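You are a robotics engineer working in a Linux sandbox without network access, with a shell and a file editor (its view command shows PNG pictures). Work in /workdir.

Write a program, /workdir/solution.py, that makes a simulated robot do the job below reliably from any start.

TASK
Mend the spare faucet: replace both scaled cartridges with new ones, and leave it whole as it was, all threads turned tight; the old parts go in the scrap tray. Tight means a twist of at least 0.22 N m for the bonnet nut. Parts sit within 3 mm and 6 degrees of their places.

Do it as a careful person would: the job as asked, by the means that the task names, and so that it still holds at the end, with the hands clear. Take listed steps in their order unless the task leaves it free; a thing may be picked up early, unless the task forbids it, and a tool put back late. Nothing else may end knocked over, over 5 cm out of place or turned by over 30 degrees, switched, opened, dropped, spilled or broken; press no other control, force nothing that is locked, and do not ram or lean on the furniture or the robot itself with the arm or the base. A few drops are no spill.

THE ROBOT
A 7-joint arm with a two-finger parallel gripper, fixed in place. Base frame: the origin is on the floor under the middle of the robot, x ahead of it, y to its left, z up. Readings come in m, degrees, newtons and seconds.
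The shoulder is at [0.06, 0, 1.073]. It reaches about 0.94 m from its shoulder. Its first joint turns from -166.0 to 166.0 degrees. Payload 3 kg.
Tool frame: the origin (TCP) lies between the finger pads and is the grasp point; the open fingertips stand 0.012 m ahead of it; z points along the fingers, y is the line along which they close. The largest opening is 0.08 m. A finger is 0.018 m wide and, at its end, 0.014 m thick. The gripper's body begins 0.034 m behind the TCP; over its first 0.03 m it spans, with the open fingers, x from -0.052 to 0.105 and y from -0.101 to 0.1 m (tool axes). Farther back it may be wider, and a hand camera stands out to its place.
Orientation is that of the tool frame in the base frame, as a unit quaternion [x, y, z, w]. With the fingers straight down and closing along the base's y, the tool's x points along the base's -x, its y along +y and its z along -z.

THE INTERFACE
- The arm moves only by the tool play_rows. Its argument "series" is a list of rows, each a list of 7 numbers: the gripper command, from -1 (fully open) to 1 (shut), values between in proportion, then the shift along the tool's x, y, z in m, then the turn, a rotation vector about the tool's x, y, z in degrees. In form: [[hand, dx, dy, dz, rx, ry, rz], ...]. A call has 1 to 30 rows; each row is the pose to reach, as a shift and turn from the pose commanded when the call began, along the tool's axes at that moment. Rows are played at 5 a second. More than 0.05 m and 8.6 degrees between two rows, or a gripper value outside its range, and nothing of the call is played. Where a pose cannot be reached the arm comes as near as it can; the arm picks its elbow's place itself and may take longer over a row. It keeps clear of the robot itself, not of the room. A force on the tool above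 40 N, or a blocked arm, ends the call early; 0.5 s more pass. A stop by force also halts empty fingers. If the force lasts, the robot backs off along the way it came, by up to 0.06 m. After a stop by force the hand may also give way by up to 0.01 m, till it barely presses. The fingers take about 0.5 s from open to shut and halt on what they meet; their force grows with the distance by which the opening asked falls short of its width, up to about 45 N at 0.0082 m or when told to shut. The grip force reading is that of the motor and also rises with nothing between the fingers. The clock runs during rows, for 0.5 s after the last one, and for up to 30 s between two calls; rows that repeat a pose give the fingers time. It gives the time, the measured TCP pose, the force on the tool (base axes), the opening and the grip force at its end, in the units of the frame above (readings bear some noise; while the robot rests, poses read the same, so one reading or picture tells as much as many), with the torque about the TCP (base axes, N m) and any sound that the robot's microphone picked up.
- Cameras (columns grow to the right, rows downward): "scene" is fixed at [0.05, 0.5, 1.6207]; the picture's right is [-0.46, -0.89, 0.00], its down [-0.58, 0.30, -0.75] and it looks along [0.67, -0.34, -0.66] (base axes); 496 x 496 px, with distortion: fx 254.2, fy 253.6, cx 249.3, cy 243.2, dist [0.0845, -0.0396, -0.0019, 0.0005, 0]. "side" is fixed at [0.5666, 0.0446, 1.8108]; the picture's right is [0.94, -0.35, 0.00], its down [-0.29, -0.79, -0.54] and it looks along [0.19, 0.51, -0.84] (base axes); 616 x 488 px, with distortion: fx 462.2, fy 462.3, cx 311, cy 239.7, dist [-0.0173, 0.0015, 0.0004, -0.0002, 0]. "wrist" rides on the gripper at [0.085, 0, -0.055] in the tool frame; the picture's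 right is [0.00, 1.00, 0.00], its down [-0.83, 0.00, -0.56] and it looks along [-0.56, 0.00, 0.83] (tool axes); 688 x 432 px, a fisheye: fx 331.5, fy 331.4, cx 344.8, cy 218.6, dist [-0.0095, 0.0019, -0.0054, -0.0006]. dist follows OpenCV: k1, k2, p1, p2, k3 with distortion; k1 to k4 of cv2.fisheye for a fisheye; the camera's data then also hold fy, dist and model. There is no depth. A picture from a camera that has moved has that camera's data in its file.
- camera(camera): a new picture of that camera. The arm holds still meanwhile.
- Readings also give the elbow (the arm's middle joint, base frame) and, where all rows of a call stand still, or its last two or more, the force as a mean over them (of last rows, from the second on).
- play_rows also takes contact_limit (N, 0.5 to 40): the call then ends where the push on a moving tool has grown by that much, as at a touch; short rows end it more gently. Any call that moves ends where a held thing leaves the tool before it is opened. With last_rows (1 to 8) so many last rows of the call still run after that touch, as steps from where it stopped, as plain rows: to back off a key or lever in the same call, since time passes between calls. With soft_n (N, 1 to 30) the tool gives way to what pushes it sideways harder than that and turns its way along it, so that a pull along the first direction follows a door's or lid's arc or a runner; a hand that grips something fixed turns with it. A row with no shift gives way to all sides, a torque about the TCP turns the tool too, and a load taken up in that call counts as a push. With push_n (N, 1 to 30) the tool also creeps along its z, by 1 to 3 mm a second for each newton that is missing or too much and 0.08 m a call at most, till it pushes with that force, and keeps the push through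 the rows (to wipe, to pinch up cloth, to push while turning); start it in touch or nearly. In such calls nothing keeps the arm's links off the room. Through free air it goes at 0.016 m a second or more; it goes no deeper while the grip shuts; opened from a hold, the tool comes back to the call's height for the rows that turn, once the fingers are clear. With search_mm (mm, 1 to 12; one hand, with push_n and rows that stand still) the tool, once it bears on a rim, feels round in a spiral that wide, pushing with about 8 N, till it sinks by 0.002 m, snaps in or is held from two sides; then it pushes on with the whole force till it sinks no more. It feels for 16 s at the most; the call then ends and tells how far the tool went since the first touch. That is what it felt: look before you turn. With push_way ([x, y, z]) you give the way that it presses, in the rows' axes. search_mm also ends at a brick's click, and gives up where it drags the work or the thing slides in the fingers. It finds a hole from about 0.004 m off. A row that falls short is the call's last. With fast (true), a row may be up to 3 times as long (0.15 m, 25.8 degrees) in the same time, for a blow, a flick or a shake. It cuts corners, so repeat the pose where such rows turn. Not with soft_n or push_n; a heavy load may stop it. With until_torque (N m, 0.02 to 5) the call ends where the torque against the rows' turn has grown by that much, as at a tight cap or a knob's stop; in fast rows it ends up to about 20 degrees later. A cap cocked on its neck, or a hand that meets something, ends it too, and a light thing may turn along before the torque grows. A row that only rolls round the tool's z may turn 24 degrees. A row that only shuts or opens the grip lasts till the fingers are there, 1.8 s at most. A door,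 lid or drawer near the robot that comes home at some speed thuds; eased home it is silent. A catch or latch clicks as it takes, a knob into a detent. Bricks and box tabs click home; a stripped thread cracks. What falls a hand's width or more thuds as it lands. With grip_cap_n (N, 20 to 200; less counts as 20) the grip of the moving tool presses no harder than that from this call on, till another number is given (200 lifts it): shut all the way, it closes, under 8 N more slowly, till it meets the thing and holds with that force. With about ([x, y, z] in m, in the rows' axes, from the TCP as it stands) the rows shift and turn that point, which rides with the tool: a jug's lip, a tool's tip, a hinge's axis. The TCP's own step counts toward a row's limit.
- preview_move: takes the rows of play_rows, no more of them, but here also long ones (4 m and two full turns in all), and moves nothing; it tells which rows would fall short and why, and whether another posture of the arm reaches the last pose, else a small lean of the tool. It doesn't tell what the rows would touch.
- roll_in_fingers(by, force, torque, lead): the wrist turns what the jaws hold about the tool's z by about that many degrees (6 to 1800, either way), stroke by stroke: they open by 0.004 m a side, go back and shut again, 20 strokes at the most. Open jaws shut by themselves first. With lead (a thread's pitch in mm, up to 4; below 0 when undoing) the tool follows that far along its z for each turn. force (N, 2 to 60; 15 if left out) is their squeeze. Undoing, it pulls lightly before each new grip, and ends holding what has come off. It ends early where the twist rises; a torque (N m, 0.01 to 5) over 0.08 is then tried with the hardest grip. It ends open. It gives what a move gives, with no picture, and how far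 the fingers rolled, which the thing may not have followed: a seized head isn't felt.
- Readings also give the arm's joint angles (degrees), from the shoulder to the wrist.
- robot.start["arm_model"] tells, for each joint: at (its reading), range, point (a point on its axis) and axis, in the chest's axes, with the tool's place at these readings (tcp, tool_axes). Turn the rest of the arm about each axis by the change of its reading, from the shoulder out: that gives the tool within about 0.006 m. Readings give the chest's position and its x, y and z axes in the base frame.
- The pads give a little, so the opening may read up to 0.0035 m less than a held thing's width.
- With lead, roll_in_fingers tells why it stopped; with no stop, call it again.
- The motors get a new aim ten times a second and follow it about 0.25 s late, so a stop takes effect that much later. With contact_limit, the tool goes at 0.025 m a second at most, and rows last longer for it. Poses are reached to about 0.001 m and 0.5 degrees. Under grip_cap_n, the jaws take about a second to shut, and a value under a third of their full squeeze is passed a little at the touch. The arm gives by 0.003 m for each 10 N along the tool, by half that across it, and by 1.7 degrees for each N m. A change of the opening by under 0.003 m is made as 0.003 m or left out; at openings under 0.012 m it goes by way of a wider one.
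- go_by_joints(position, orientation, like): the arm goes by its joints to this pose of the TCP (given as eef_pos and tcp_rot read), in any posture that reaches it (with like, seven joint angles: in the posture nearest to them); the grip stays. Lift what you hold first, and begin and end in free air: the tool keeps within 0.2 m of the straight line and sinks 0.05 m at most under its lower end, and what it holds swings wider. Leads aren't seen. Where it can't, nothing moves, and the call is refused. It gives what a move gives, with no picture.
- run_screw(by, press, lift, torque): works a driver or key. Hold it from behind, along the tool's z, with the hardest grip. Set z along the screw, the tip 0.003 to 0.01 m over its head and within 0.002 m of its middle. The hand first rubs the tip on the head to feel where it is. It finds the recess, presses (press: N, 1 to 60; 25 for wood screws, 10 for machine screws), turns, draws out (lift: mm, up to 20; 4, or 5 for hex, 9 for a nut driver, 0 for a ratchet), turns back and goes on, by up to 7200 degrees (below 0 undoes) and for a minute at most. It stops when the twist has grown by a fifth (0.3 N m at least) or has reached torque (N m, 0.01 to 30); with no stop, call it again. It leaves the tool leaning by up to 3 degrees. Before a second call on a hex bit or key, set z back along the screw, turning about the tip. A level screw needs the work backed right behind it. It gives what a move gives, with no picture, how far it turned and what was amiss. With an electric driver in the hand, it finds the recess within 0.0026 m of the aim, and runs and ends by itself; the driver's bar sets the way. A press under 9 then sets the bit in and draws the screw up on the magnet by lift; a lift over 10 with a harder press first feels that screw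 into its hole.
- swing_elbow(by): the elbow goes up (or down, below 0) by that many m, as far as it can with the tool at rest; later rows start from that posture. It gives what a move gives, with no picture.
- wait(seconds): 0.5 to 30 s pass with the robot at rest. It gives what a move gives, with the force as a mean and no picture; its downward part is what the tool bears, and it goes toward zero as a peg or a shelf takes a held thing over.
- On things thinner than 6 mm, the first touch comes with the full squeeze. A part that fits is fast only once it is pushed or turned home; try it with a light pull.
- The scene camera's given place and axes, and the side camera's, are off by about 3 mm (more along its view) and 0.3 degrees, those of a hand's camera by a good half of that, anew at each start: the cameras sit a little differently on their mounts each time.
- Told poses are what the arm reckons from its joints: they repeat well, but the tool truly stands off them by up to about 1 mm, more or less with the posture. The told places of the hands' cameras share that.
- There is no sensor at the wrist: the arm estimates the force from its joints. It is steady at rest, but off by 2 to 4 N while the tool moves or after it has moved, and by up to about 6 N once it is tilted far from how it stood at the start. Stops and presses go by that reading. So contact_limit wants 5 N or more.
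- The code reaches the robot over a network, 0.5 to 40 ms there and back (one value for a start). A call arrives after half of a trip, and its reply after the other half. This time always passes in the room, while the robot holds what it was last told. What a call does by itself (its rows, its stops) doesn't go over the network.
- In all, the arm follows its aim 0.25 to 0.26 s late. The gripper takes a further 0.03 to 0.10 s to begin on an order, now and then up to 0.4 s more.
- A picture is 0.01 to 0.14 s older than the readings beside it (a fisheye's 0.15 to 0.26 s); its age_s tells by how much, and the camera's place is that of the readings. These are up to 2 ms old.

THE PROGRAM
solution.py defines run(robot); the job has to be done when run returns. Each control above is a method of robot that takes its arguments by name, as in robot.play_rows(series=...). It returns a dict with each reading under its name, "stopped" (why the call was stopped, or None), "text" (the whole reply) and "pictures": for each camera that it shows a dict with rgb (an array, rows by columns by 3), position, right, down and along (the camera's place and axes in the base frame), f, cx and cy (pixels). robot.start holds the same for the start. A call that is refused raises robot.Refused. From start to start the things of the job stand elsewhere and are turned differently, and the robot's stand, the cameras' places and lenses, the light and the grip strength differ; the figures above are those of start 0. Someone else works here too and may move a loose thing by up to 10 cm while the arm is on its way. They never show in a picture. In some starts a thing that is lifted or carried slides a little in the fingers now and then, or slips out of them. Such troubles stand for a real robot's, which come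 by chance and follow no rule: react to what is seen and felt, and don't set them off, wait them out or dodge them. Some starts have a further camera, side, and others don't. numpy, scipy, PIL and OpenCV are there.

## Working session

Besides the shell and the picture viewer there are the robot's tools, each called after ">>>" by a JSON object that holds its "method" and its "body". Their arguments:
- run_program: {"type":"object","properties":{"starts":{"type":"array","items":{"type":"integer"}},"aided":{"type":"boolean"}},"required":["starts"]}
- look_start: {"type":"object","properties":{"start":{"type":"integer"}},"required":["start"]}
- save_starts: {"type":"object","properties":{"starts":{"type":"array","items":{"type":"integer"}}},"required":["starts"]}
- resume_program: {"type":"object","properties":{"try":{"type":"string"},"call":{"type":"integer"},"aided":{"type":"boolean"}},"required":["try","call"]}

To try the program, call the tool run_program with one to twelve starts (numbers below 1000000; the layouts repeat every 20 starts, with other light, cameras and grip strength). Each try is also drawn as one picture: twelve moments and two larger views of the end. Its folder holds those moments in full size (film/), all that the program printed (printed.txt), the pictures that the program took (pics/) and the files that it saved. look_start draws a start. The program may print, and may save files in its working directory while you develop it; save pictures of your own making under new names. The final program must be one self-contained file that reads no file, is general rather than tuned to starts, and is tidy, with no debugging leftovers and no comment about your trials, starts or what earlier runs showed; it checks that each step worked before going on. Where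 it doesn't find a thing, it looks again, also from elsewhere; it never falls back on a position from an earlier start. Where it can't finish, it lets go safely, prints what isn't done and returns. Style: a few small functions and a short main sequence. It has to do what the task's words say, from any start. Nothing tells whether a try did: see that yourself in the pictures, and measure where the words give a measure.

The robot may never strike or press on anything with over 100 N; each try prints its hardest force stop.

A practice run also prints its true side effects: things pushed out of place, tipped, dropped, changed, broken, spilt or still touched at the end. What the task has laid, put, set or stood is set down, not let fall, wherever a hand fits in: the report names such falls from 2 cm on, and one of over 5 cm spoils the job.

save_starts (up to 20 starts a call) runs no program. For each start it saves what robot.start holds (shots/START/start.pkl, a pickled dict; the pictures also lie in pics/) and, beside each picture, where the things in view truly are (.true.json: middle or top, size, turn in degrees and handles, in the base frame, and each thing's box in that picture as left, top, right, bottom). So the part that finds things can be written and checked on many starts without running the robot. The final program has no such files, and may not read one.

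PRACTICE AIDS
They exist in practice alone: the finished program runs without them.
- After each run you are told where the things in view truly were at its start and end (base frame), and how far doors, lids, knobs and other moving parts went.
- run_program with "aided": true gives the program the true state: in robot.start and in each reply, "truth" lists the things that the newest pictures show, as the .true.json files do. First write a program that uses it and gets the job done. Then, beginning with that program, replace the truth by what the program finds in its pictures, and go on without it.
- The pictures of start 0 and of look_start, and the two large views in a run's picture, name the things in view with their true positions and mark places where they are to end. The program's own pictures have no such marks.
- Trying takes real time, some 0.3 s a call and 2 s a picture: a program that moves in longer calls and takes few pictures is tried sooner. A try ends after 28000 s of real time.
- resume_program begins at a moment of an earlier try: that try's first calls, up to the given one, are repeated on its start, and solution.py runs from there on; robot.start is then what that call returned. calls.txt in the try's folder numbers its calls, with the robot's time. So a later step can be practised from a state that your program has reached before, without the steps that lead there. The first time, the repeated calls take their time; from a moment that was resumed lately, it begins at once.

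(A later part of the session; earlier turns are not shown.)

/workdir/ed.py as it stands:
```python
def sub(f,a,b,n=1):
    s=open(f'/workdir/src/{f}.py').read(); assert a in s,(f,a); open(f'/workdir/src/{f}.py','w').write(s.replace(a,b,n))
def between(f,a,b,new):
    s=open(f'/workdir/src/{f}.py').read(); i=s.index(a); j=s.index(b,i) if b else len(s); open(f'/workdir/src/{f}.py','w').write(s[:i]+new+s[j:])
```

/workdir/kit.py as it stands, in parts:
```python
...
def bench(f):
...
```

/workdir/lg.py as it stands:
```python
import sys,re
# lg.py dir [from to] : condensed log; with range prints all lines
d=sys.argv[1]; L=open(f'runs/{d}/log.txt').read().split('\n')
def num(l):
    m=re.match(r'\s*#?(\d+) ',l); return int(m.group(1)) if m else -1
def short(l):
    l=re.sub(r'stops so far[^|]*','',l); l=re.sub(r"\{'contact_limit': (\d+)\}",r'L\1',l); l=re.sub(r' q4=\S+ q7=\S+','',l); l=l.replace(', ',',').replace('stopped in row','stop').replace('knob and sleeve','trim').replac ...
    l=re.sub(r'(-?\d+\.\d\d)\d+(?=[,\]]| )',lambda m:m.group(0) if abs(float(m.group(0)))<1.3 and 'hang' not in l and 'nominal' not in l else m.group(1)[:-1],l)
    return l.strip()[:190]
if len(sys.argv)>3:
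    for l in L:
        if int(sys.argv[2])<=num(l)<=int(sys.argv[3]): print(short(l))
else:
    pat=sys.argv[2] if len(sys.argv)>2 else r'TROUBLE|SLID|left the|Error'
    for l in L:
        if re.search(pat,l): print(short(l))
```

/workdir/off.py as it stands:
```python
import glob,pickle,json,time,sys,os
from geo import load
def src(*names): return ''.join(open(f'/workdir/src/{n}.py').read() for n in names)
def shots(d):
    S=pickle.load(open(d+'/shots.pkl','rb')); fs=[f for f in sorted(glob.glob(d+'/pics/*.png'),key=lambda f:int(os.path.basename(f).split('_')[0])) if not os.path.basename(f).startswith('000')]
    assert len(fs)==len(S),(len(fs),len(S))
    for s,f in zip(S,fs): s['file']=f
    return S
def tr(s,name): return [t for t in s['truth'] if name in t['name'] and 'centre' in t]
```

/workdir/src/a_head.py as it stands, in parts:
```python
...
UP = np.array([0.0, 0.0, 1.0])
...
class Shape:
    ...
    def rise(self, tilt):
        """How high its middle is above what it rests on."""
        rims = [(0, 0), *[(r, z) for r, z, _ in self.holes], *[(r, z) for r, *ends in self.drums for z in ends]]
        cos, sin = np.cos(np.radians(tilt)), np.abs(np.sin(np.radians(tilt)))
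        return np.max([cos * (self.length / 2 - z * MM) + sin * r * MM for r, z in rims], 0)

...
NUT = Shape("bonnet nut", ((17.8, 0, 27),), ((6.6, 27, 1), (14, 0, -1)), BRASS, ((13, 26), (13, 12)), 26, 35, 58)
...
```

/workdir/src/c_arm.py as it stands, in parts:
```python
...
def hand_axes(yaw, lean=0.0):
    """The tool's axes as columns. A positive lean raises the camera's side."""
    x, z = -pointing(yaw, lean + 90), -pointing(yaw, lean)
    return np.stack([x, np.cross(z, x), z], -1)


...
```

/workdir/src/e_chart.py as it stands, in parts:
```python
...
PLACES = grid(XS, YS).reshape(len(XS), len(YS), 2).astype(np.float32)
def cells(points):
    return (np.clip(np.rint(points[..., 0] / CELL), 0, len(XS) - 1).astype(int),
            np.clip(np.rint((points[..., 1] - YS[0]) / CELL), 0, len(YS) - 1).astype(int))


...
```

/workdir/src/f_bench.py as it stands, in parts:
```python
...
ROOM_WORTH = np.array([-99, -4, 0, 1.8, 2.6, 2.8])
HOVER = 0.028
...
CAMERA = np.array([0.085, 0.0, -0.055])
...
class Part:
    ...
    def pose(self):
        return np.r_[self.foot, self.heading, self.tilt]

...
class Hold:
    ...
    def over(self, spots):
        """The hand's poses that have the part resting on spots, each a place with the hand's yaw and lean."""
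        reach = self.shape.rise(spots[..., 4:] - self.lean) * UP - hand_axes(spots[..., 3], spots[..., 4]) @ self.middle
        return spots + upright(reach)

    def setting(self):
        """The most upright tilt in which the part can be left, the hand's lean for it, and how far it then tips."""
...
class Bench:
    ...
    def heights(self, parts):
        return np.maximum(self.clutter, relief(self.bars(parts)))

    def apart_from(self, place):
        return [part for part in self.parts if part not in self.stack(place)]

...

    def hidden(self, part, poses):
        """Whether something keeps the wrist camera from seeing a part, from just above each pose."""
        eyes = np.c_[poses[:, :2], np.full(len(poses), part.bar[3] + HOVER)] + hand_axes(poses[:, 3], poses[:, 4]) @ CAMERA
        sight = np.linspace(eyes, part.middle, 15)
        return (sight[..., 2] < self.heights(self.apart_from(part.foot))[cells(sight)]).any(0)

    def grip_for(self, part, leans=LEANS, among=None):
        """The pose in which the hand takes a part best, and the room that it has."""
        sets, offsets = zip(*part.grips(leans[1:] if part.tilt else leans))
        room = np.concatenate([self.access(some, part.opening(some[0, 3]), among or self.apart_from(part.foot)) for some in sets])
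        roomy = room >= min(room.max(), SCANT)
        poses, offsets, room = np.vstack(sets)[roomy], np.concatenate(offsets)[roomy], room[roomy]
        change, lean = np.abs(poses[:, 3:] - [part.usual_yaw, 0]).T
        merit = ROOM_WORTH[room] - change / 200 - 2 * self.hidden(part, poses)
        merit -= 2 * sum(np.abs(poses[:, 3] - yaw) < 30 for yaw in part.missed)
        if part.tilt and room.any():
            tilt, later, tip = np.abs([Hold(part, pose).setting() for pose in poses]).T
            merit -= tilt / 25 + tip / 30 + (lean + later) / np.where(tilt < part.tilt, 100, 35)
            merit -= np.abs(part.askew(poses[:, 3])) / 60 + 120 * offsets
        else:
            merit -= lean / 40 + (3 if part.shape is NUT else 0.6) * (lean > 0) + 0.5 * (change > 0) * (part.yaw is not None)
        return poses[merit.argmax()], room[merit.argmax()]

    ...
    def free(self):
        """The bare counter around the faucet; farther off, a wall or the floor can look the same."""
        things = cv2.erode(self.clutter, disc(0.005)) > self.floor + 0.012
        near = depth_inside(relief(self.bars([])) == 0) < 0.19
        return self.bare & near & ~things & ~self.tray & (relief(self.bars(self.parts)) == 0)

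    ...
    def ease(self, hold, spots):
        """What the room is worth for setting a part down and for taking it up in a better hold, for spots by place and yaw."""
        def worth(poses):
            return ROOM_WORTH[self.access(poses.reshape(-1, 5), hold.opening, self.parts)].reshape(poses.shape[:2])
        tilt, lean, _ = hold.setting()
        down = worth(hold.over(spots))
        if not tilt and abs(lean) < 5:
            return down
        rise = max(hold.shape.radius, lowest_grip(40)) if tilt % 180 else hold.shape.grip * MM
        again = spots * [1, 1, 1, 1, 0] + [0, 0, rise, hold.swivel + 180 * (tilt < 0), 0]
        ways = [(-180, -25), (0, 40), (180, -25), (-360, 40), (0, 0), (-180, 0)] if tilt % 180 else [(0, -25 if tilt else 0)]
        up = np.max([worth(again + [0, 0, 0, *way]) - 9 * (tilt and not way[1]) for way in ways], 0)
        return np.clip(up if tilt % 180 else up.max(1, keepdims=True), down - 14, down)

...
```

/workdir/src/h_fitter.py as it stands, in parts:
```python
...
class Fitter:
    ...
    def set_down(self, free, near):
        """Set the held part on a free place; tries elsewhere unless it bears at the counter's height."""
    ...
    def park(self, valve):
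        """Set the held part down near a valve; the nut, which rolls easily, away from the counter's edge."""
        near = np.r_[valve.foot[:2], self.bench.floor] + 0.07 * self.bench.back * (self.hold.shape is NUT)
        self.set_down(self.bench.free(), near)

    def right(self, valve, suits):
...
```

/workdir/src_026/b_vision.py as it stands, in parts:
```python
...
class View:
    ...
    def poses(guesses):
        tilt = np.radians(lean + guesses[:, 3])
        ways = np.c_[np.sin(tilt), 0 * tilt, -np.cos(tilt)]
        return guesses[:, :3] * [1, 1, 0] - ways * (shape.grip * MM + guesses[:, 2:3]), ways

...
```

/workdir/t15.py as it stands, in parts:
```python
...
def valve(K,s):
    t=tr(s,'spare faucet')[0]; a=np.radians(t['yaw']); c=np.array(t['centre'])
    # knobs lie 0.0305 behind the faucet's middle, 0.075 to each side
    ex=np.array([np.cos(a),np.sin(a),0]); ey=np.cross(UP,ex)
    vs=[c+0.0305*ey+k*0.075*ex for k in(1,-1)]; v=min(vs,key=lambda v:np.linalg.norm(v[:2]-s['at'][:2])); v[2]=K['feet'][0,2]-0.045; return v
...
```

```bash
cd /workdir && grep -v "^[0-9]" runs/057_start535/log.txt | sed -n '/#3[0-9][0-9] /,$p' | cut -c1-250 | head -90
```

```text
   #309 [555] nominal [-0.2874, 0.0, 12.5002] 0.2944 
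   #309 [555] hang bonnet nut [1.25, -0.4375, 1.375] 0.7313
   #309 [555] spot bonnet nut [0.6675, 0.175, 0.8597, 158.8909, 0.2944] room 3 tilt 0
   #309 [555] hazard 0.0134
   #312 [564] nominal [-0.2874, 0.0, 12.5002] 0.2944 
   #312 [564] hang bonnet nut [1.0625, -0.625, 2.0] 0.7615
   #315 [569] gap [0.3918, 0.6804, 0.2]
   #318 [571] see bonnet nut [0.6673, 0.1672, 0.8597, 159.1545, 0.0] moved [-0.25, -7.75] match 0.0931 
   #318 [571] TROUBLE set bonnet nut the bonnet nut is not where it should be
   #346 [604] found bonnet nut [0.669, 0.1752, 0.8612, 0.0, 0.0, 0.9605] [0.6698, 0.1752, 0.8597, 159.1545, 0.0, 0.9527] [0.669, 0.1752, 0.8616, 0.0, 180.0, 0.6923] [0.6683, 0.1757, 0.8567, -16.5, 90.0, 0.5013]
   #346 [604] grip bonnet nut [0.669, 0.1752, 0.8857, 129.1545, 10.0] 3 part [0.669, 0.1752, 0.8597, 0.0, 0.0]
   #349 [630] see bonnet nut [0.6683, 0.1761, 0.8597, 0.0, 0.0] moved [-0.75, 0.875] match 0.557 
   #356 [639] nominal [-1.8096, -0.0, 12.1726] 10.0576 
   #356 [639] hang bonnet nut [0.9375, -0.3125, 1.0] 0.6011
   #356 [639] spot bonnet nut [0.6675, 0.1675, 0.8597, 144.4961, 10.0576] room 3 tilt 0
   #358 [644] nominal [-1.8096, 0.0, 12.1726] 10.0576 
   #358 [644] hang bonnet nut [0.875, -0.5, 0.125] 0.6771
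   #361 [650] gap [1.1801, -0.1998, 0.2]
   #364 [652] see bonnet nut [0.6676, 0.1666, 0.8597, 144.2228, 0.0] moved [0.125, -0.875] match 0.5836 
   #364 [652] grip scaled cartridge [0.5899, 0.2711, 0.9627, 72.1007, 0.0] 2 part [0.5899, 0.2711, 0.9057, 0.0, 0.0]
   #367 [658] see valve body [0.5881, 0.2701, 0.9057, 0.0, 0.0] moved [-1.75, -1.0] match 0.5017 
   #379 [679] nominal [-0.1572, 0.0, 22.5515] 0.0253 
   #379 [679] hang scaled cartridge [1.1875, 0.3125, -0.5] 0.5933
   #379 [679] spot scaled cartridge [0.4875, 0.1, 0.8637, 57.5017, 0.0253] room 5 tilt 0
   #381 [685] nominal [-0.1572, -0.0, 22.5515] 0.0253 
   #381 [685] hang scaled cartridge [0.9375, 0.125, -0.5] 0.6159
   #381 [685] tray 0.9872
   #381 [685] spot scaled cartridge [0.4875, 0.1, 0.8637, 57.3854, 0.0253] room 5 tilt 0
   #383 [688] nominal [-0.1572, -0.0, 22.5515] 0.0253 
   #383 [688] hang scaled cartridge [0.8125, 0.1875, -0.625] 0.6056
   #386 [693] gap [0.0793, 0.124, 0.3]
   #389 [696] see scaled cartridge [0.4868, 0.1002, 0.8637, 57.4858, 0.0] moved [-0.6875, 0.1875] match 0.6402 
   #389 [696] grip new cartridge [0.4648, 0.5817, 0.9167, 55.1719, -20.0] 4 part [0.4648, 0.5817, 0.8597, 0.0, 0.0]
   #393 [705] see new cartridge [0.4639, 0.5817, 0.8597, 0.0, 0.0] moved [-0.8125, 0.0] match 0.4942 
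   #400 [714] nominal [7.8861, -0.0, 21.3413] -20.037 
   #400 [714] hang new cartridge [0.9375, 0.3125, 1.5] 0.4651
   #403 [724] nominal [7.8861, 0.0, 21.3413] -20.037 
   #403 [724] hang new cartridge [0.5625, -0.4375, 1.375] 0.4168
   #403 [724] see valve body [0.5883, 0.2693, 0.9057, 0.0, 0.0] moved [0.1875, -0.8125] match 0.6184 
   #407 [732] gap [0.2527, -0.2148, 12.4]
   #419 [752] top new cartridge 0.0
   #419 [752] grip bonnet nut [0.6676, 0.1666, 0.8857, 144.2228, 10.0] 4 part [0.6676, 0.1666, 0.8597, 144.2228, 0.0]
   #423 [760] see bonnet nut [0.6677, 0.1669, 0.8597, 144.2228, 0.0] moved [0.0625, 0.3125] match 0.5834 
   #430 [770] nominal [-2.3418, -0.0, 12.4842] 10.155 
   #430 [770] hang bonnet nut [1.1875, -0.75, 2.0] 0.6001
   #430 [770] spot bonnet nut [0.66, 0.13, 0.8597, 159.2289, 10.155] room 3 tilt 0
   #432 [775] nominal [-2.3418, 0.0, 12.4842] 10.155 
   #432 [775] hang bonnet nut [1.625, 0.0, 0.75] 0.5769
   #434 [779] gap [0.0027, -0.3631, -0.2]
   #437 [781] see bonnet nut [0.6593, 0.1291, 0.8597, 158.9309, 0.0] moved [-0.75, -0.875] match 0.6282 
   #437 [781] grip bonnet nut [0.6593, 0.1291, 0.8857, 158.9309, 15.0] 4 part [0.6593, 0.1291, 0.8597, 158.9309, 0.0]
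   #440 [783] see bonnet nut [0.6606, 0.1281, 0.8597, 158.9309, 0.0] moved [1.3125, -1.0] match 0.6511 
   #447 [791] nominal [-3.2174, 0.0, 12.1839] 14.7535 
   #447 [791] hang bonnet nut [0.9375, -1.0, 0.625] 0.6852
   #447 [791] spot bonnet nut [0.66, 0.1225, 0.8597, 159.2991, 14.7535] room 3 tilt 0
   #449 [796] nominal [-3.2174, -0.0, 12.1839] 14.7535 
   #449 [796] hang bonnet nut [1.0625, -1.0625, 1.5] 0.6623
   #451 [800] gap [0.092, 0.203, 0.0]
   #454 [802] see bonnet nut [0.6594, 0.1227, 0.8597, 158.8892, 0.0] moved [-0.625, 0.1875] match 0.6801 
   #454 [802] grip bonnet nut [0.6594, 0.1227, 0.8857, 188.8892, 0.0] 3 part [0.6594, 0.1227, 0.8597, 158.8892, 0.0]
   #457 [805] see bonnet nut [0.6591, 0.1217, 0.8597, 158.8892, 0.0] moved [-0.3125, -1.0] match 0.1458 
   #457 [805] TROUBLE grasp bonnet nut the bonnet nut is not where it should be
   #485 [838] found bonnet nut [0.6622, 0.1216, 0.8597, 158.8892, 0.0, 0.908] [0.6623, 0.1217, 0.8593, 0.0, 0.0, 0.901] [0.6618, 0.1222, 0.8608, 0.0, 180.0, 0.6914] [0.6603, 0.1235, 0.8574, 312.0, 90.0, 0.5639]
   #485 [838] grip bonnet nut [0.6622, 0.1216, 0.8857, 158.8892, 20.0] 3 part [0.6622, 0.1216, 0.8597, 158.8892, 0.0]
   #488 [870] see bonnet nut [0.6602, 0.1216, 0.8597, 158.8892, 0.0] moved [-2.0, -0.0625] match 0.8176 
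   #495 [878] nominal [-3.0259, -0.0, 11.2439] 19.9501 
   #495 [878] spot bonnet nut [0.6675, 0.1675, 0.8597, 158.9052, 19.9501] room 3 tilt 0
   #497 [883] nominal [-3.0259, -0.0, 11.2439] 19.9501 
   #500 [888] gap [0.0256, 0.7429, -0.2]
   #503 [891] see bonnet nut [0.6663, 0.1679, 0.8597, 158.8565, 0.0] moved [-1.1875, 0.4375] match 0.7019 
   #503 [891] grip bonnet nut [0.6663, 0.1679, 0.8857, 163.8565, 0.0] 3 part [0.6663, 0.1679, 0.8597, 158.8565, 0.0]
   #506 [893] see bonnet nut [0.6646, 0.1643, 0.8597, 158.8565, 0.0] moved [-1.75, -3.625] match 0.0934 
   #506 [893] TROUBLE grasp bonnet nut the bonnet nut is not where it should be
   #534 [926] found bonnet nut [0.6687, 0.1673, 0.8597, 158.8565, 0.0, 0.8996] [0.6688, 0.1673, 0.8597, 0.0, 0.0, 0.8906] [0.668, 0.168, 0.8623, 0.0, 180.0, 0.647] [0.666, 0.1695, 0.8589, 327.0, 90.0, 0.4879]
   #534 [926] grip bonnet nut [0.6687, 0.1673, 0.8857, 168.8565, 0.0] 3 part [0.6687, 0.1673, 0.8597, 158.8565, 0.0]
   #537 [957] see bonnet nut [0.6585, 0.1563, 0.8597, 158.8565, 0.0] moved [-10.1875, -10.9375] match 0.0942 
   #537 [957] TROUBLE grasp bonnet nut the bonnet nut is not where it should be
   #565 [990] found bonnet nut [0.669, 0.1679, 0.8597, 158.8565, 0.0, 0.9253] [0.6683, 0.168, 0.8612, 0.0, 0.0, 0.922] [0.6683, 0.168, 0.8619, 0.0, 180.0, 0.6741] [0.6653, 0.1708, 0.8604, 318.0, 90.0, 0.5215]
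   #565 [990] grip bonnet nut [0.669, 0.1679, 0.8857, 158.8565, 0.0] 3 part [0.669, 0.1679, 0.8597, 158.8565, 0.0]
   #568 [1020] see bonnet nut [0.6591, 0.1554, 0.8597, 158.8565, 0.0] moved [-9.875, -12.5] match 0.0973 
   #568 [1020] TROUBLE grasp bonnet nut the bonnet nut is not where it should be
   #596 [1053] found bonnet nut [0.6683, 0.168, 0.8619, 0.0, 0.0, 0.9422] [0.6693, 0.1676, 0.8597, 158.8565, 0.0, 0.9293] [0.668, 0.168, 0.8623, 0.0, 180.0, 0.6716] [0.666, 0.17, 0.8597, 316.5, 90.0, 0.5308]
   #596 [1053] grip bonnet nut [0.6683, 0.168, 0.8857, 123.8565, 0.0] 1 part [0.6683, 0.168, 0.8597, 0.0, 0.0]
   #597 [1082] hazard 0.0297
   #599 [1084] see bonnet nut [0.6658, 0.1683, 0.8597, 0.0, 0.0] moved [-2.4375, 0.25] match 0.6366 
   #605 [1092] nominal [0.0884, 0.0, 12.9015] -0.054 
   #605 [1092] hang bonnet nut [1.0, -1.375, 1.375] 0.7543
   #605 [1092] hazard 0.0208
   #607 [1095] nominal [0.0884, -0.0, 12.9015] -0.054 
   #607 [1095] hang bonnet nut [1.0625, -1.0625, 1.875] 0.7574
```

```bash
cd /workdir && python3 lg.py 057_start535 305 320 | head -40; cat t40.py
```

```text
305 [551.8] unscrew n=5  p=[0.5894,0.2706,0.9497] yaw=144.1 lean=0.3 F=[-2.4,-1.0,0.3] Mz=-0.06 w=0.0349 gf=32.3
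306 [552.7] unscrew n=2  p=[0.5892,0.2703,0.9539] yaw=143.9 lean=0.4 F=[0.5,-0.8,-0.5] Mz=-0.12 w=0.0349 gf=32.1
307 [553.9] lift bonnet nut n=2 L35 p=[0.5893,0.271,0.9654] yaw=143.9 lean=0.4 F=[0.3,-1.5,-1.1] Mz=0.12 w=0.0349 gf=31.7
308 [555.4] lift bonnet nut n=5  p=[0.5892,0.271,1.0141] yaw=143.9 lean=0.4 F=[-0.2,-0.9,-0.8] Mz=-0.15 w=0.0349 gf=31.8
#309 [555] nominal [-0.2,0.0,12.5] 0.2
#309 [555] hang bonnet nut [1.25,-0.4,1.3] 0.7313
#309 [555] spot bonnet nut [0.6675,0.175,0.8597,158.8,0.2944] room 3 t0
#309 [555] hazard 0.0134
310 [562.5] set bonnet nut n=22  p=[0.6683,0.1742,0.9189] yaw=159.1 lean=0.1 F=[0.2,-1.5,0.8] Mz=0.04 w=0.0349 gf=32.0
311 [563.9] set bonnet nut n=4  p=[0.6674,0.1754,0.9187] yaw=158.6 lean=0.2 F=[0.3,-1.8,-0.1] Mz=-0.14 w=0.0349 gf=31.7
#312 [564] nominal [-0.2,0.0,12.5] 0.2
#312 [564] hang bonnet nut [1.0,-0.6,2.0] 0.7615
313 [565.1] set bonnet nut n=2 L12 p=[0.6676,0.1755,0.9068] yaw=159.1 lean=0.2 F=[1.0,-0.5,0.4] Mz=-0.15 w=0.0349 gf=32.5
314 [566.0] set bonnet nut n=2 L12 p=[0.6672,0.174,0.9062] yaw=158.7 lean=0.5 F=[-0.2,-1.3,-0.4] Mz=-0.09 w=0.0349 gf=32.3
315 [568.8] set bonnet nut n=16 L5 p=[0.6681,0.1756,0.8859] yaw=158.7 lean=0.5 F=[0.2,-1.0,1.3] Mz=-0.07 w=0.0349 gf=32.2 stop 11: TOUCH
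#315 [569] gap [0.3918,0.6804,0.2]
316 [569.7] set bonnet nut n=1  p=[0.6681,0.1756,0.8859] yaw=159.2 lean=0.4 F=[-0.3,-1.7,0.0] Mz=-0.14 w=0.0479 gf=0.0
317 [570.9] set bonnet nut n=3  p=[0.6683,0.1753,0.9149] yaw=159.2 lean=0.4 F=[0.9,-2.0,-0.2] Mz=-0.1 w=0.0479 gf=0.0
#318 [571] see bonnet nut [0.6673,0.1672,0.8597,159.1,0.0] moved [-0.25,-7.75] match 0.0931
#318 [571] TROUBLE set bonnet nut the bonnet nut is not where it should be
319 [571.8] recover n=1  p=[0.6683,0.1754,0.9148] yaw=159.2 lean=0.4 F=[0.7,-2.0,-0.4] Mz=-0.09 w=0.0608 gf=0.1
320 [573.2] recover n=4  p=[0.6686,0.1751,0.9548] yaw=159.2 lean=0.5 F=[0.4,-0.7,0.0] Mz=-0.21 w=0.0608 gf=0.2
from kit import *
ims=[]
for a in sys.argv[1:]:
    d,c=a.split(':')
    for s,v in views_of(d):
        if s['call']==int(c): ims.append(cv2.putText(np.ascontiguousarray(v.rgb[:,:,::-1]),a,(3,14),0,.5,(0,255,255),1))
sheet(ims,2)
```

```bash
cd /workdir && python3 t40.py 057_start535:318 057_start535:457 057_start535:506 057_start535:599 057_start535:364 057_start535:437
```

```text
(no output)
```

View /workdir/v/a.png

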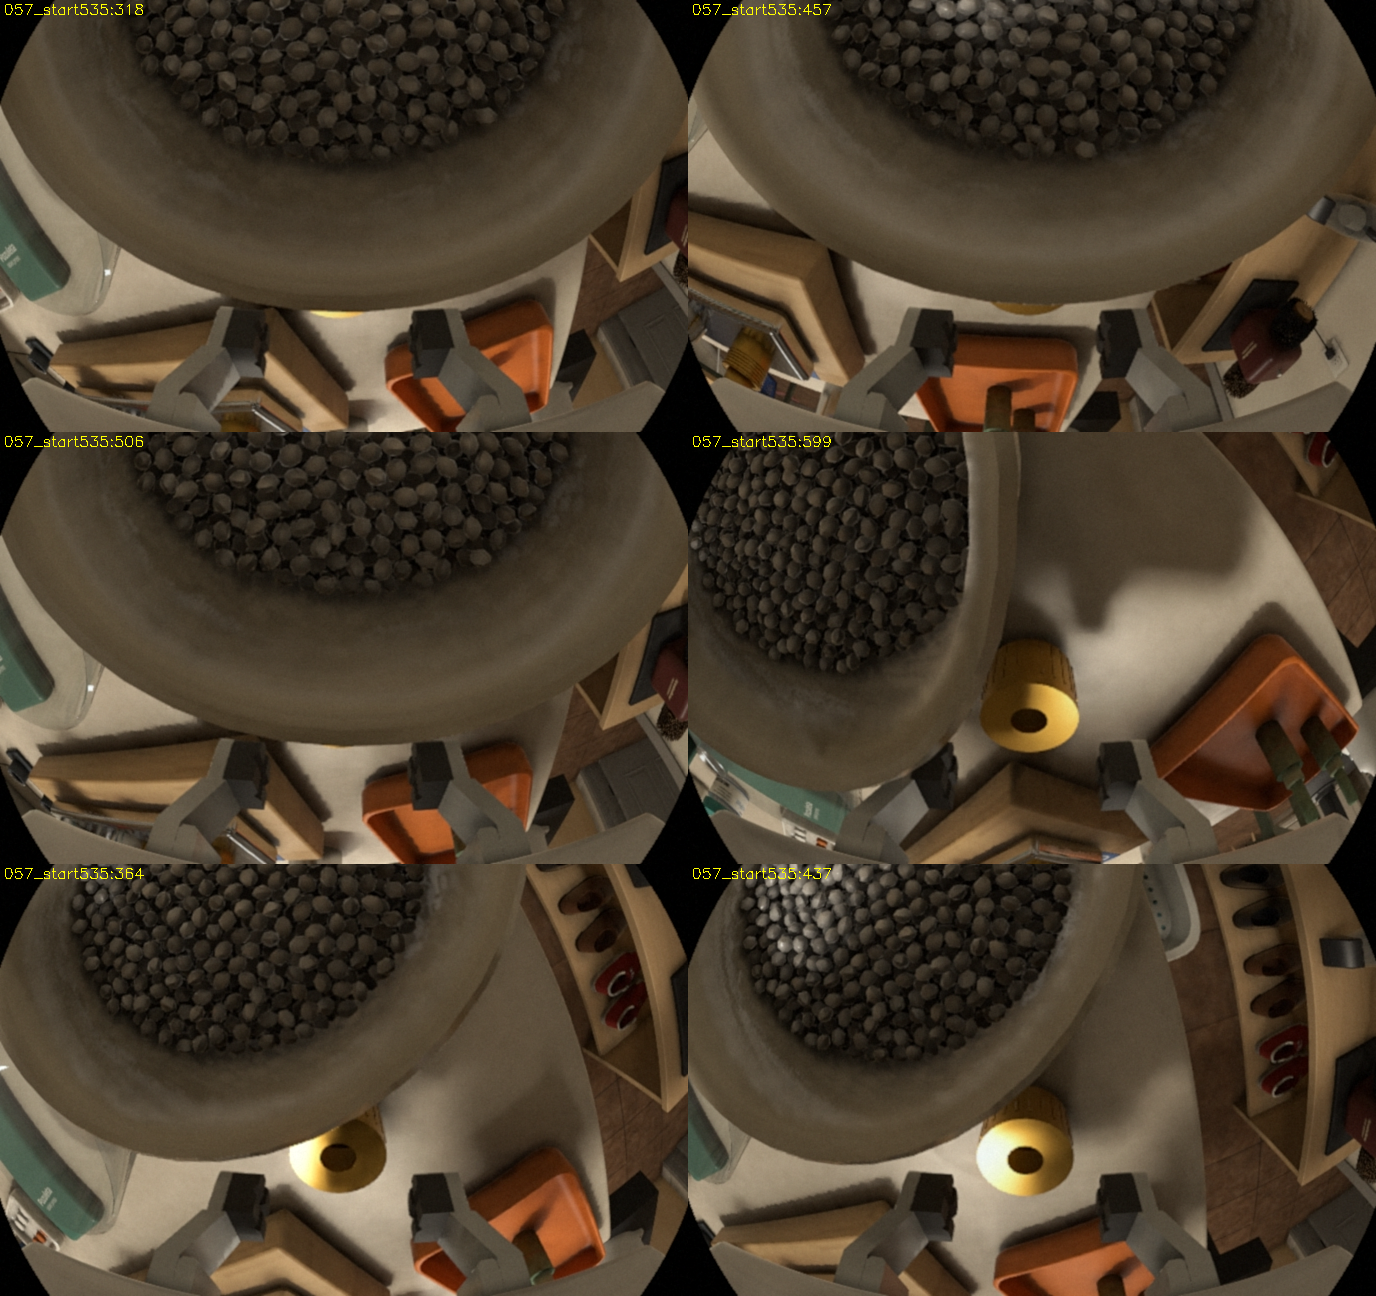

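```bash
cd /workdir && cat t62.py mock.py kit.py; grep -v "^[0-9]" runs/057_start535/log.txt | sed -n '/#66[0-9] /,$p' | grep -v "nominal\|hang" | cut -c1-250 | head -60
```

```text
import mock
from mock import *
# print every carried route of the dry run that is not plain
import glob
def job(d):
    cv2.setNumThreads(1)
    b=bench(d+'/keep.pkl'); fr=b.free(); xe=np.percentile(PLACES[cv2.morphologyEx(fr.astype(np.uint8),cv2.MORPH_OPEN,disc(0.01))>0][:,0],0.2)
    out=[]; R=Bench.route
    def route(self,start,end,opening,load):
        p=R(self,start,end,opening,load)
        if len(load):
            P=np.array([start,*p]); m=(P[:,0].min()-xe)*1000; L=np.linalg.norm(np.diff(P[:,:3],axis=0),axis=1).sum()
            if m<25: out.append(f'{SPY.tag[:12]} {m:.0f} yaw {start[3]:.0f}>{end[3]:.0f} h{(P[:,2].max()-b.floor)*1000:.0f}')
        return p
    Bench.route=route
    r=mock.job(d+'/keep.pkl'); Bench.route=R
    sp=[f'{s[1][:3]}{1000*(float(s[2].split()[0])-xe):.0f}' for l in LOG for s in [re.search(r'spot (\w+).*?\[(.*?)\]',l)] if s and s[1]!='scaled']
    return d[5:],r[1],' '.join(sp),' | '.join(out),[l for l in LOG if 'FAIL' in l]
if __name__=='__main__':
    with Pool(2) as P:
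        for r in P.imap(job,sorted(sum([glob.glob('runs/'+a) for a in sys.argv[1:]],[]))): print(*r,flush=True)
# offline dry run of the plan on saved benches, with a kinematic robot
import kit
from kit import *
from multiprocessing import Pool
class MArm(Arm):
    def __init__(s,pose): s.opening=s.width=0.08; s.set(pose); s.reply=dict(stopped='touch',wrist_force=[0,0,0],moment=[0,0,.7]); s.want=0.008
    def set(s,p): s.pose=np.array(p,float); s.at=s.pose[:3]; s.yaw,s.lean=s.pose[3:]; s.axes=hand_axes(s.yaw,s.lean)
    def go(s,*path,**k): s.set(within_reach(path[-1])); return False
    def grip(s,o): s.opening=o; s.width=o or s.want
    def look(s): return None
    def press(s,*a): pass
    def roll(s,*a,**k): pass
class MFit(Fitter):
    def locate(s,p,v): return True
    def check_hold(s): pass
    def grasp(s,part,yaw=None): s.arm.want=min(part.shape.width*MM,part.shape.length); Fitter.grasp(s,part,yaw)
    def work_loose(s,c): s.grasp(c,s.bench.stroke_for(c.foot)[0])
    def lower(s,spot,force,b=0): s.arm.set(s.hold.over(spot)); return 0
    def unscrew(s,nut): y,a=s.bench.stroke_for(nut.foot); say('stroke',y,a); s.grasp(nut,y); s.arm.set(s.arm.pose+[0,0,0,a,0])
    def screw_on(s,valve): y,a=s.bench.stroke_for(valve.foot); say('stroke',y,a); s.offer(valve,y+a,6,1); s.release(s.seat_on(valve))
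    def recover(s,*a): raise RuntimeError(LOG[-1])
kit.feel_top=lambda arm,top,f=0: top[2]
def job(s):
    cv2.setNumThreads(1); LOG.clear(); b=bench(s if '/' in s else f'v/bench{s}.pkl'); b.shows_tray=lambda *a:True; t=time.time()
    f=MFit(MArm(np.r_[b.valves[0].foot[:2],1.02,170,0]),b)
    try:
        for v in b.valves[::-1]: mend(f,v)
    except (Trouble,RuntimeError) as e: LOG.append(f'FAIL {e}')
    open(f'v/mock{s.split("/")[-2] if "/" in s else s}.txt','w').write('\n'.join(LOG))
    return s,'%.0fs'%(time.time()-t),' | '.join(re.sub(r'\s+',' ',l).replace(' cartridge','').replace('grip ','') for l in LOG if re.search(r'grip new|FAIL|hazard|spot new|\] [01]$',l))
if __name__=='__main__':
    with Pool(2) as P:
        for r in P.imap(job,sys.argv[1:] or [str(i) for i in range(20)]): print(*r,flush=True)
from off import *
import re
exec(src('a_head','b_vision','c_arm','d_stereo','e_chart','f_bench','g_survey','h_fitter','i_main'))
from zoom import sheet
np.set_printoptions(suppress=True,linewidth=200,precision=3)
class SPY: tag=''
LOG=[]; LOUD=[False]
def say(*a):
    l=' '.join(str(np.round(x,3)) if isinstance(x,(np.ndarray,float,np.floating)) else str(x) for x in a); LOG.append(l)
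    if LOUD[0]: print('   ',l)
terr=lambda *a:''; true=lambda n:[]
def bench(f):
    K=pickle.load(open(f,'rb')); b=Bench.__new__(Bench); feet=K['feet']; b.floor=feet[0,2]-KNOB.seat*MM
    b.parts=[Part(shape, np.r_[foot[:2], b.floor + shape.seat * MM]) for foot, trim in zip(feet, TRIMS) for shape in (BOSS, OLD, NUT, trim)]
    b.valves=[p for p in b.parts if p.shape is BOSS]
    away = depth_inside(relief(b.bars(b.parts)) == 0)
    b.around = (away < 0.3) & (np.linalg.norm(PLACES - SHOULDER[:2], axis=2) < 0.96)
    b.clutter=K['clutter'].astype(np.float32); b.bare=K['bare']; b.tray=K['tray']; b.parts+=[Part(NEW,f) for f in K['new']]
    b.clutter=np.where(b.clutter>b.floor+0.003,np.maximum(b.clutter,b.floor+0.013),b.clutter).astype(np.float32)
    b.panel=Panel.__new__(Panel); b.panel.__dict__=K['panel']; b.K=K
    i=int(re.findall(r'(\d+)(?:/keep)?\.pkl',f)[0])%20
    if not re.search(r'runs/0(4[2-9]|[5-9])',f): b.clutter=np.maximum(b.clutter,relief([Part(GLASS_BOWL,np.r_[pickle.load(open('v/bowls.pkl','rb'))[i],b.floor]).bar]))
    return b
def views_of(d,pat=None):
    K=pickle.load(open(f'runs/{d}/keep.pkl','rb'))
    return [(s,View(load(s['file']),K['mount'])) for s in shots('runs/'+d) if s['camera']=='wrist' and (pat is None or re.search(pat,s['tag']))]
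def draw(b,pts=None):
    h=b.heights(b.parts)-b.floor
    im=cv2.applyColorMap(np.uint8(np.clip(h/0.15,0,1)*255),cv2.COLORMAP_TURBO); im[(h<=0)]=(40,40,40); im[b.bare&(h<=0)]=(110,110,110)
    if b.tray is not None: im[b.tray&(h<0.03)]=(0,140,255)
    p=b.panel
    for u in np.linspace(0,p.LENGTH,30):
        for a in (0,0.2):
            i,j=cells(p.corner+u*p.up+a*p.across); im[i,j]=255
    if pts is not None:
        i,j=cells(pts); im[i,j]=(255,0,255)
    c=np.mean([v.foot for v in b.valves],0); i,j=cells(c)
    im=np.pad(im,((150,150),(150,150),(0,0)))[i+30:i+260,j:j+300][::-1,::-1]
    return cv2.resize(im,None,fx=2.5,fy=2.5,interpolation=cv2.INTER_NEAREST)
def zoom(v,c,shape=None,pose=None,half=0.03,size=350,txt=''):
    a=unit(c-v.eye); r=unit(np.cross(a,UP)); dn=np.cross(a,r); u=np.linspace(-half,half,size); P=c+u[None,:,None]*r+u[:,None,None]*dn
    im=cv2.remap(np.float32(v.rgb[:,:,::-1]),v.project(P).astype(np.float32),None,cv2.INTER_CUBIC); im=(255*(im.clip(0,255)/255.)**0.7).astype(np.uint8).copy()
    if shape is not None:
        px,_,seen=outline(shape,v,np.array(pose,float)[None]); R=v.rays(px[0][seen[0]]); Q=v.eye+R*(((c-v.eye)@a)/(R@a))[:,None]-c
        for x,y in zip(Q@r,Q@dn): cv2.circle(im,(int((x+half)/2/half*size),int((y+half)/2/half*size)),1,(0,255,0),-1)
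    cv2.putText(im,txt,(3,14),0,.5,(0,255,255),1)
    return im
   #662 [1195] wind 0.05 [0.44, 0.4] tight
   #663 [1196] turned 1090.2052 [-0.04, -0.16, 0.04]
   #665 [1198] grip cold knob and sleeve [0.4718, 0.2501, 0.9072, 51.9512, 0.0] 5 part [0.4718, 0.2501, 0.8597, 51.9512, 0.0]
   #668 [1204] see cold knob and sleeve [0.472, 0.2503, 0.8597, 51.9512, 0.0] moved [0.1875, 0.25] match 0.6267 
   #675 [1216] TROUBLE offer cold knob and sleeve the part slipped out of the fingers
   #702 [1245] found cold knob and sleeve
   #702 [1245] found cold knob [0.4655, 0.1875, 0.8631, 0.0, 180.0, 0.633] [0.465, 0.1853, 0.8631, 270.0, 140.0, 0.4412]
   #702 [1245] found sleeve [0.4848, 0.2529, 0.8597, 51.9512, 0.0, 0.9853] [0.4845, 0.253, 0.8612, 0.0, 0.0, 0.9668] [0.4848, 0.253, 0.8604, 0.0, 180.0, 0.6978] [0.494, 0.2438, 0.8552, 137.25, 40.0, 0.5899]
   #702 [1245] grip sleeve [0.4848, 0.2529, 0.9017, 41.9512, 0.0] 4 part [0.4848, 0.2529, 0.8597, 51.9512, 0.0]
   #705 [1280] see sleeve [0.4843, 0.2533, 0.8597, 51.9512, 0.0] moved [-0.5, 0.375] match 0.5498 
   #714 [1293] see bonnet nut [0.5892, 0.2705, 0.9177, 101.1956, 0.0] moved [0.0, 0.6875] match 0.5961 
   #717 [1302] gap [0.2251, 0.312, -0.4]
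   #719 [1305] grip cold knob [0.4655, 0.1875, 0.8837, 121.9512, 50.0] 2 part [0.4655, 0.1875, 0.8597, 0.0, 180.0]
   #723 [1314] see cold knob [0.464, 0.1892, 0.8597, 0.0, 180.0] moved [-1.5, 1.6875] match 0.377 
   #730 [1323] spot cold knob [0.48, 0.4975, 0.8597, 2.308, -31.0] room 4 tilt 90
   #736 [1349] gap [-0.077, 0.3314, 1.634]
   #739 [1351] see cold knob [0.4752, 0.4929, 0.8597, -2.4093, 90.0] moved [-1.25, -4.5] match 0.3079 
   #739 [1351] grip cold knob [0.4752, 0.4929, 0.8816, -2.4093, -5.0] 5 part [0.4752, 0.4929, 0.8597, -2.4093, 90.0]
   #742 [1356] see cold knob [0.4755, 0.4929, 0.8597, 0.3407, 90.0] moved [0.3125, 0.0625] match 0.3781 
   #749 [1366] spot cold knob [0.48, 0.4975, 0.8597, 0.5679, -4.6996] room 3 tilt 90
   #754 [1378] gap [0.1115, -0.0048, -0.3]
   #757 [1380] see cold knob [0.4791, 0.4974, 0.8597, 0.318, 90.0] moved [-0.875, -0.125] match 0.3848 
   #757 [1380] grip cold knob [0.4791, 0.4974, 0.8816, 0.318, -5.0] 5 part [0.4791, 0.4974, 0.8597, 0.318, 90.0]
   #760 [1384] see cold knob [0.4792, 0.4976, 0.8597, -0.182, 90.0] moved [0.125, 0.1875] match 0.3888 
   #766 [1393] spot cold knob [0.48, 0.4975, 0.8597, -0.2337, -4.7005] room 3 tilt 90
   #771 [1405] gap [0.4497, 0.5986, -0.1]
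   #774 [1408] see cold knob [0.4813, 0.4974, 0.8597, -0.7336, 90.0] moved [1.3125, -0.0625] match 0.3755 
   #774 [1408] grip cold knob [0.4813, 0.4974, 0.8816, -0.7336, -5.0] 5 part [0.4813, 0.4974, 0.8597, -0.7336, 90.0]
   #777 [1412] see cold knob [0.4804, 0.4978, 0.8597, -0.2336, 90.0] moved [-0.9375, 0.375] match 0.371 
   #784 [1422] spot cold knob [0.48, 0.4975, 0.8597, -0.2336, -4.6997] room 3 tilt 90
   #789 [1434] gap [0.0772, -0.3995, -0.1]
   #792 [1436] see cold knob [0.4805, 0.4968, 0.8597, -0.8523, 90.0] moved [0.5, -0.75] match 0.3752 
   #792 [1436] grip cold knob [0.4805, 0.4968, 0.8816, -0.8523, -5.0] 5 part [0.4805, 0.4968, 0.8597, -0.8523, 90.0]
   #795 [1440] see cold knob [0.4802, 0.498, 0.8597, 4.1477, 90.0] moved [-0.25, 1.25] match 0.3595 
   #802 [1450] spot cold knob [0.465, 0.2125, 0.8597, 154.1197, -4.9403] room 4 tilt 90
   #808 [1471] gap [-0.537, -0.585, -0.1]
   #811 [1474] see cold knob [0.4643, 0.2109, 0.8597, 153.1067, 90.0] moved [-0.75, -1.625] match 0.3854 
   #811 [1474] grip cold knob [0.4598, 0.2131, 0.8886, 153.1067, 45.0] 4 part [0.4643, 0.2109, 0.8597, 153.1067, 90.0]
   #814 [1478] see cold knob [0.4636, 0.2106, 0.8597, 150.8567, 90.0] moved [-0.6875, -0.3125] match 0.3545 
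   #821 [1488] SLID
   #821 [1488] spot cold knob [0.4875, 0.4825, 0.8597, 1.1367, -31.0] room 5 tilt 0
   #829 [1512] gap [-0.3506, 0.5161, 2.6994]
   #832 [1514] see cold knob [0.4811, 0.4831, 0.8597, 1.0865, 0.0] moved [-4.3125, 0.625] match 0.4211 
   #832 [1514] grip cold knob [0.4811, 0.4831, 0.8837, 1.0865, 0.0] 5 part [0.4811, 0.4831, 0.8597, 1.0865, 0.0]
   #835 [1517] see cold knob [0.4816, 0.4837, 0.8597, 1.0865, 0.0] moved [0.5, 0.625] match 0.6608 
   #845 [1533] see sleeve [0.5872, 0.2715, 0.9057, 42.0916, 0.0] moved [-1.9375, 1.0] match 0.4879 
   #848 [1539] gap [1.8164, -1.4694, 1.6]
   #857 [1551] top cold knob 0.0001
```

```bash
cd /workdir && cp -r src src_057 && cat > e35.py <<'EOF'
from ed import *
between('f_bench','    def hidden(self, part, poses):','    def grip_for(','''    def hidden(self, feet, rise, poses, parts):
        """Whether something keeps the wrist camera from seeing the middle of a part, from just above each pose."""
        hands = poses[..., :3] * (1 - UP) + (feet + 2 * rise + HOVER) * UP
        sight = np.linspace(hands + hand_axes(poses[..., 3], poses[..., 4]) @ CAMERA, feet + rise * UP, 15)
        return (sight[..., 2] < self.heights(parts)[cells(sight)]).any(0)

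''')
sub('f_bench','''        merit = ROOM_WORTH[room] - change / 200 - 2 * self.hidden(part, poses)
        merit -= 2 * sum(np.abs(poses[:, 3] - yaw) < 30 for yaw in part.missed)
''','''        merit = ROOM_WORTH[room] - change / 200 - 2 * sum(np.abs(poses[:, 3] - yaw) < 30 for yaw in part.missed)
        merit -= 5 * self.hidden(part.foot, part.shape.rise(part.tilt), poses, self.apart_from(part.foot))
''')
sub('f_bench','''        down = worth(hold.over(spots))
''','''        poses = hold.over(spots)
        down = worth(poses) - 5 * self.hidden(spots[..., :3], hold.shape.rise(tilt), poses, self.parts)
''')
sub('h_fitter','''        near = np.r_[valve.foot[:2], self.bench.floor] + 0.07 * self.bench.back * (self.hold.shape is NUT)
        self.set_down(self.bench.free(), near)
''','''        part, free = self.hold.part, self.bench.free()
        if abs(self.hold.setting()[0]) == part.tilt > 0:    # where it lay, no better hold was to be had
            free &= np.linalg.norm(PLACES - part.foot[:2], axis=2) > 0.06
        self.set_down(free, np.r_[valve.foot[:2], self.bench.floor] + 0.07 * self.bench.back * (part.shape is NUT))
''')
EOF
cat ed.py; python3 t62.py '057_*' > v/t62_before.txt; for d in runs/057_*; do cp v/mock$(basename $d).txt v/before_$(basename $d).txt; done; PYTHONPATH=. python3 e35.py && sed -n '/def hidden/,/def in_the_way/p' src/f_bench.py && python3 t62.py '057_*' > v/t62_after.txt; for d in runs/057_*; do echo $d; diff <(grep "grip\|spot" v/before_$(basename $d).txt | cut -c1-90) <(grep "grip\|spot" v/mock$(basename $d).txt | cut -c1-90) | grep '^[<>]' | head -12; done
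```

```text
def sub(f,a,b,n=1):
    s=open(f'/workdir/src/{f}.py').read(); assert a in s,(f,a); open(f'/workdir/src/{f}.py','w').write(s.replace(a,b,n))
def between(f,a,b,new):
    s=open(f'/workdir/src/{f}.py').read(); i=s.index(a); j=s.index(b,i) if b else len(s); open(f'/workdir/src/{f}.py','w').write(s[:i]+new+s[j:])
    def hidden(self, feet, rise, poses, parts):
        """Whether something keeps the wrist camera from seeing the middle of a part, from just above each pose."""
        hands = poses[..., :3] * (1 - UP) + (feet + 2 * rise + HOVER) * UP
        sight = np.linspace(hands + hand_axes(poses[..., 3], poses[..., 4]) @ CAMERA, feet + rise * UP, 15)
        return (sight[..., 2] < self.heights(parts)[cells(sight)]).any(0)

    def grip_for(self, part, leans=LEANS, among=None):
        """The pose in which the hand takes a part best, and the room that it has."""
        sets, offsets = zip(*part.grips(leans[1:] if part.tilt else leans))
        room = np.concatenate([self.access(some, part.opening(some[0, 3]), among or self.apart_from(part.foot)) for some in sets])
        roomy = room >= min(room.max(), SCANT)
        poses, offsets, room = np.vstack(sets)[roomy], np.concatenate(offsets)[roomy], room[roomy]
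        change, lean = np.abs(poses[:, 3:] - [part.usual_yaw, 0]).T
        merit = ROOM_WORTH[room] - change / 200 - 2 * sum(np.abs(poses[:, 3] - yaw) < 30 for yaw in part.missed)
        merit -= 5 * self.hidden(part.foot, part.shape.rise(part.tilt), poses, self.apart_from(part.foot))
        if part.tilt and room.any():
            tilt, later, tip = np.abs([Hold(part, pose).setting() for pose in poses]).T
            merit -= tilt / 25 + tip / 30 + (lean + later) / np.where(tilt < part.tilt, 100, 35)
            merit -= np.abs(part.askew(poses[:, 3])) / 60 + 120 * offsets
        else:
            merit -= lean / 40 + (3 if part.shape is NUT else 0.6) * (lean > 0) + 0.5 * (change > 0) * (part.yaw is not None)
        return poses[merit.argmax()], room[merit.argmax()]

    def in_the_way(self, part):
runs/057_start520
runs/057_start521
< spot bonnet nut [  0.668   0.273   0.86  167.755   0.   ] room 4 tilt 0
> spot bonnet nut [  0.668   0.257   0.86  167.755   0.   ] room 4 tilt 0
< grip bonnet nut [  0.668   0.273   0.886 157.755   0.   ] 3 part [  0.668   0.273   0.86  
> grip bonnet nut [  0.668   0.257   0.886 167.755   0.   ] 4 part [  0.668   0.257   0.86  
runs/057_start522
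< spot bonnet nut [  0.577   0.423   0.86  167.976   0.   ] room 3 tilt 0
> spot bonnet nut [  0.36    0.303   0.86  137.976   0.   ] room 3 tilt 0
< grip bonnet nut [  0.577   0.423   0.886 177.976   0.   ] 4 part [  0.577   0.423   0.86  
> grip bonnet nut [  0.36    0.303   0.886 202.976   0.   ] 3 part [  0.36    0.303   0.86  
runs/057_start523
runs/057_start524
runs/057_start525
< spot bonnet nut [  0.623   0.34    0.86  180.693   0.   ] room 4 tilt 0
> spot bonnet nut [  0.623   0.347   0.86  180.693   0.   ] room 3 tilt 0
< grip bonnet nut [  0.623   0.34    0.886 145.693   0.   ] 3 part [  0.623   0.34    0.86  
> grip bonnet nut [  0.623   0.347   0.886 185.693   0.   ] 4 part [  0.623   0.347   0.86  
< spot bonnet nut [  0.623   0.333   0.86  158.41    0.   ] room 4 tilt 0
> spot bonnet nut [  0.623   0.34    0.86  143.41    0.   ] room 3 tilt 0
< grip bonnet nut [  0.623   0.333   0.886 148.41    0.   ] 3 part [  0.623   0.333   0.86  
> grip bonnet nut [  0.623   0.34    0.886 148.41    0.   ] 4 part [  0.623   0.34    0.86  
runs/057_start527
runs/057_start528
runs/057_start532
runs/057_start533
runs/057_start535
< spot bonnet nut [  0.668   0.175   0.86  158.91    0.   ] room 3 tilt 0
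> spot bonnet nut [  0.48    0.468   0.86  128.91    0.   ] room 4 tilt 0
< grip bonnet nut [  0.668   0.175   0.886 158.91    0.   ] 3 part [  0.668   0.175   0.86  
> grip bonnet nut [  0.48    0.468   0.886 128.91    0.   ] 4 part [  0.48    0.468   0.86  
runs/057_start539
```

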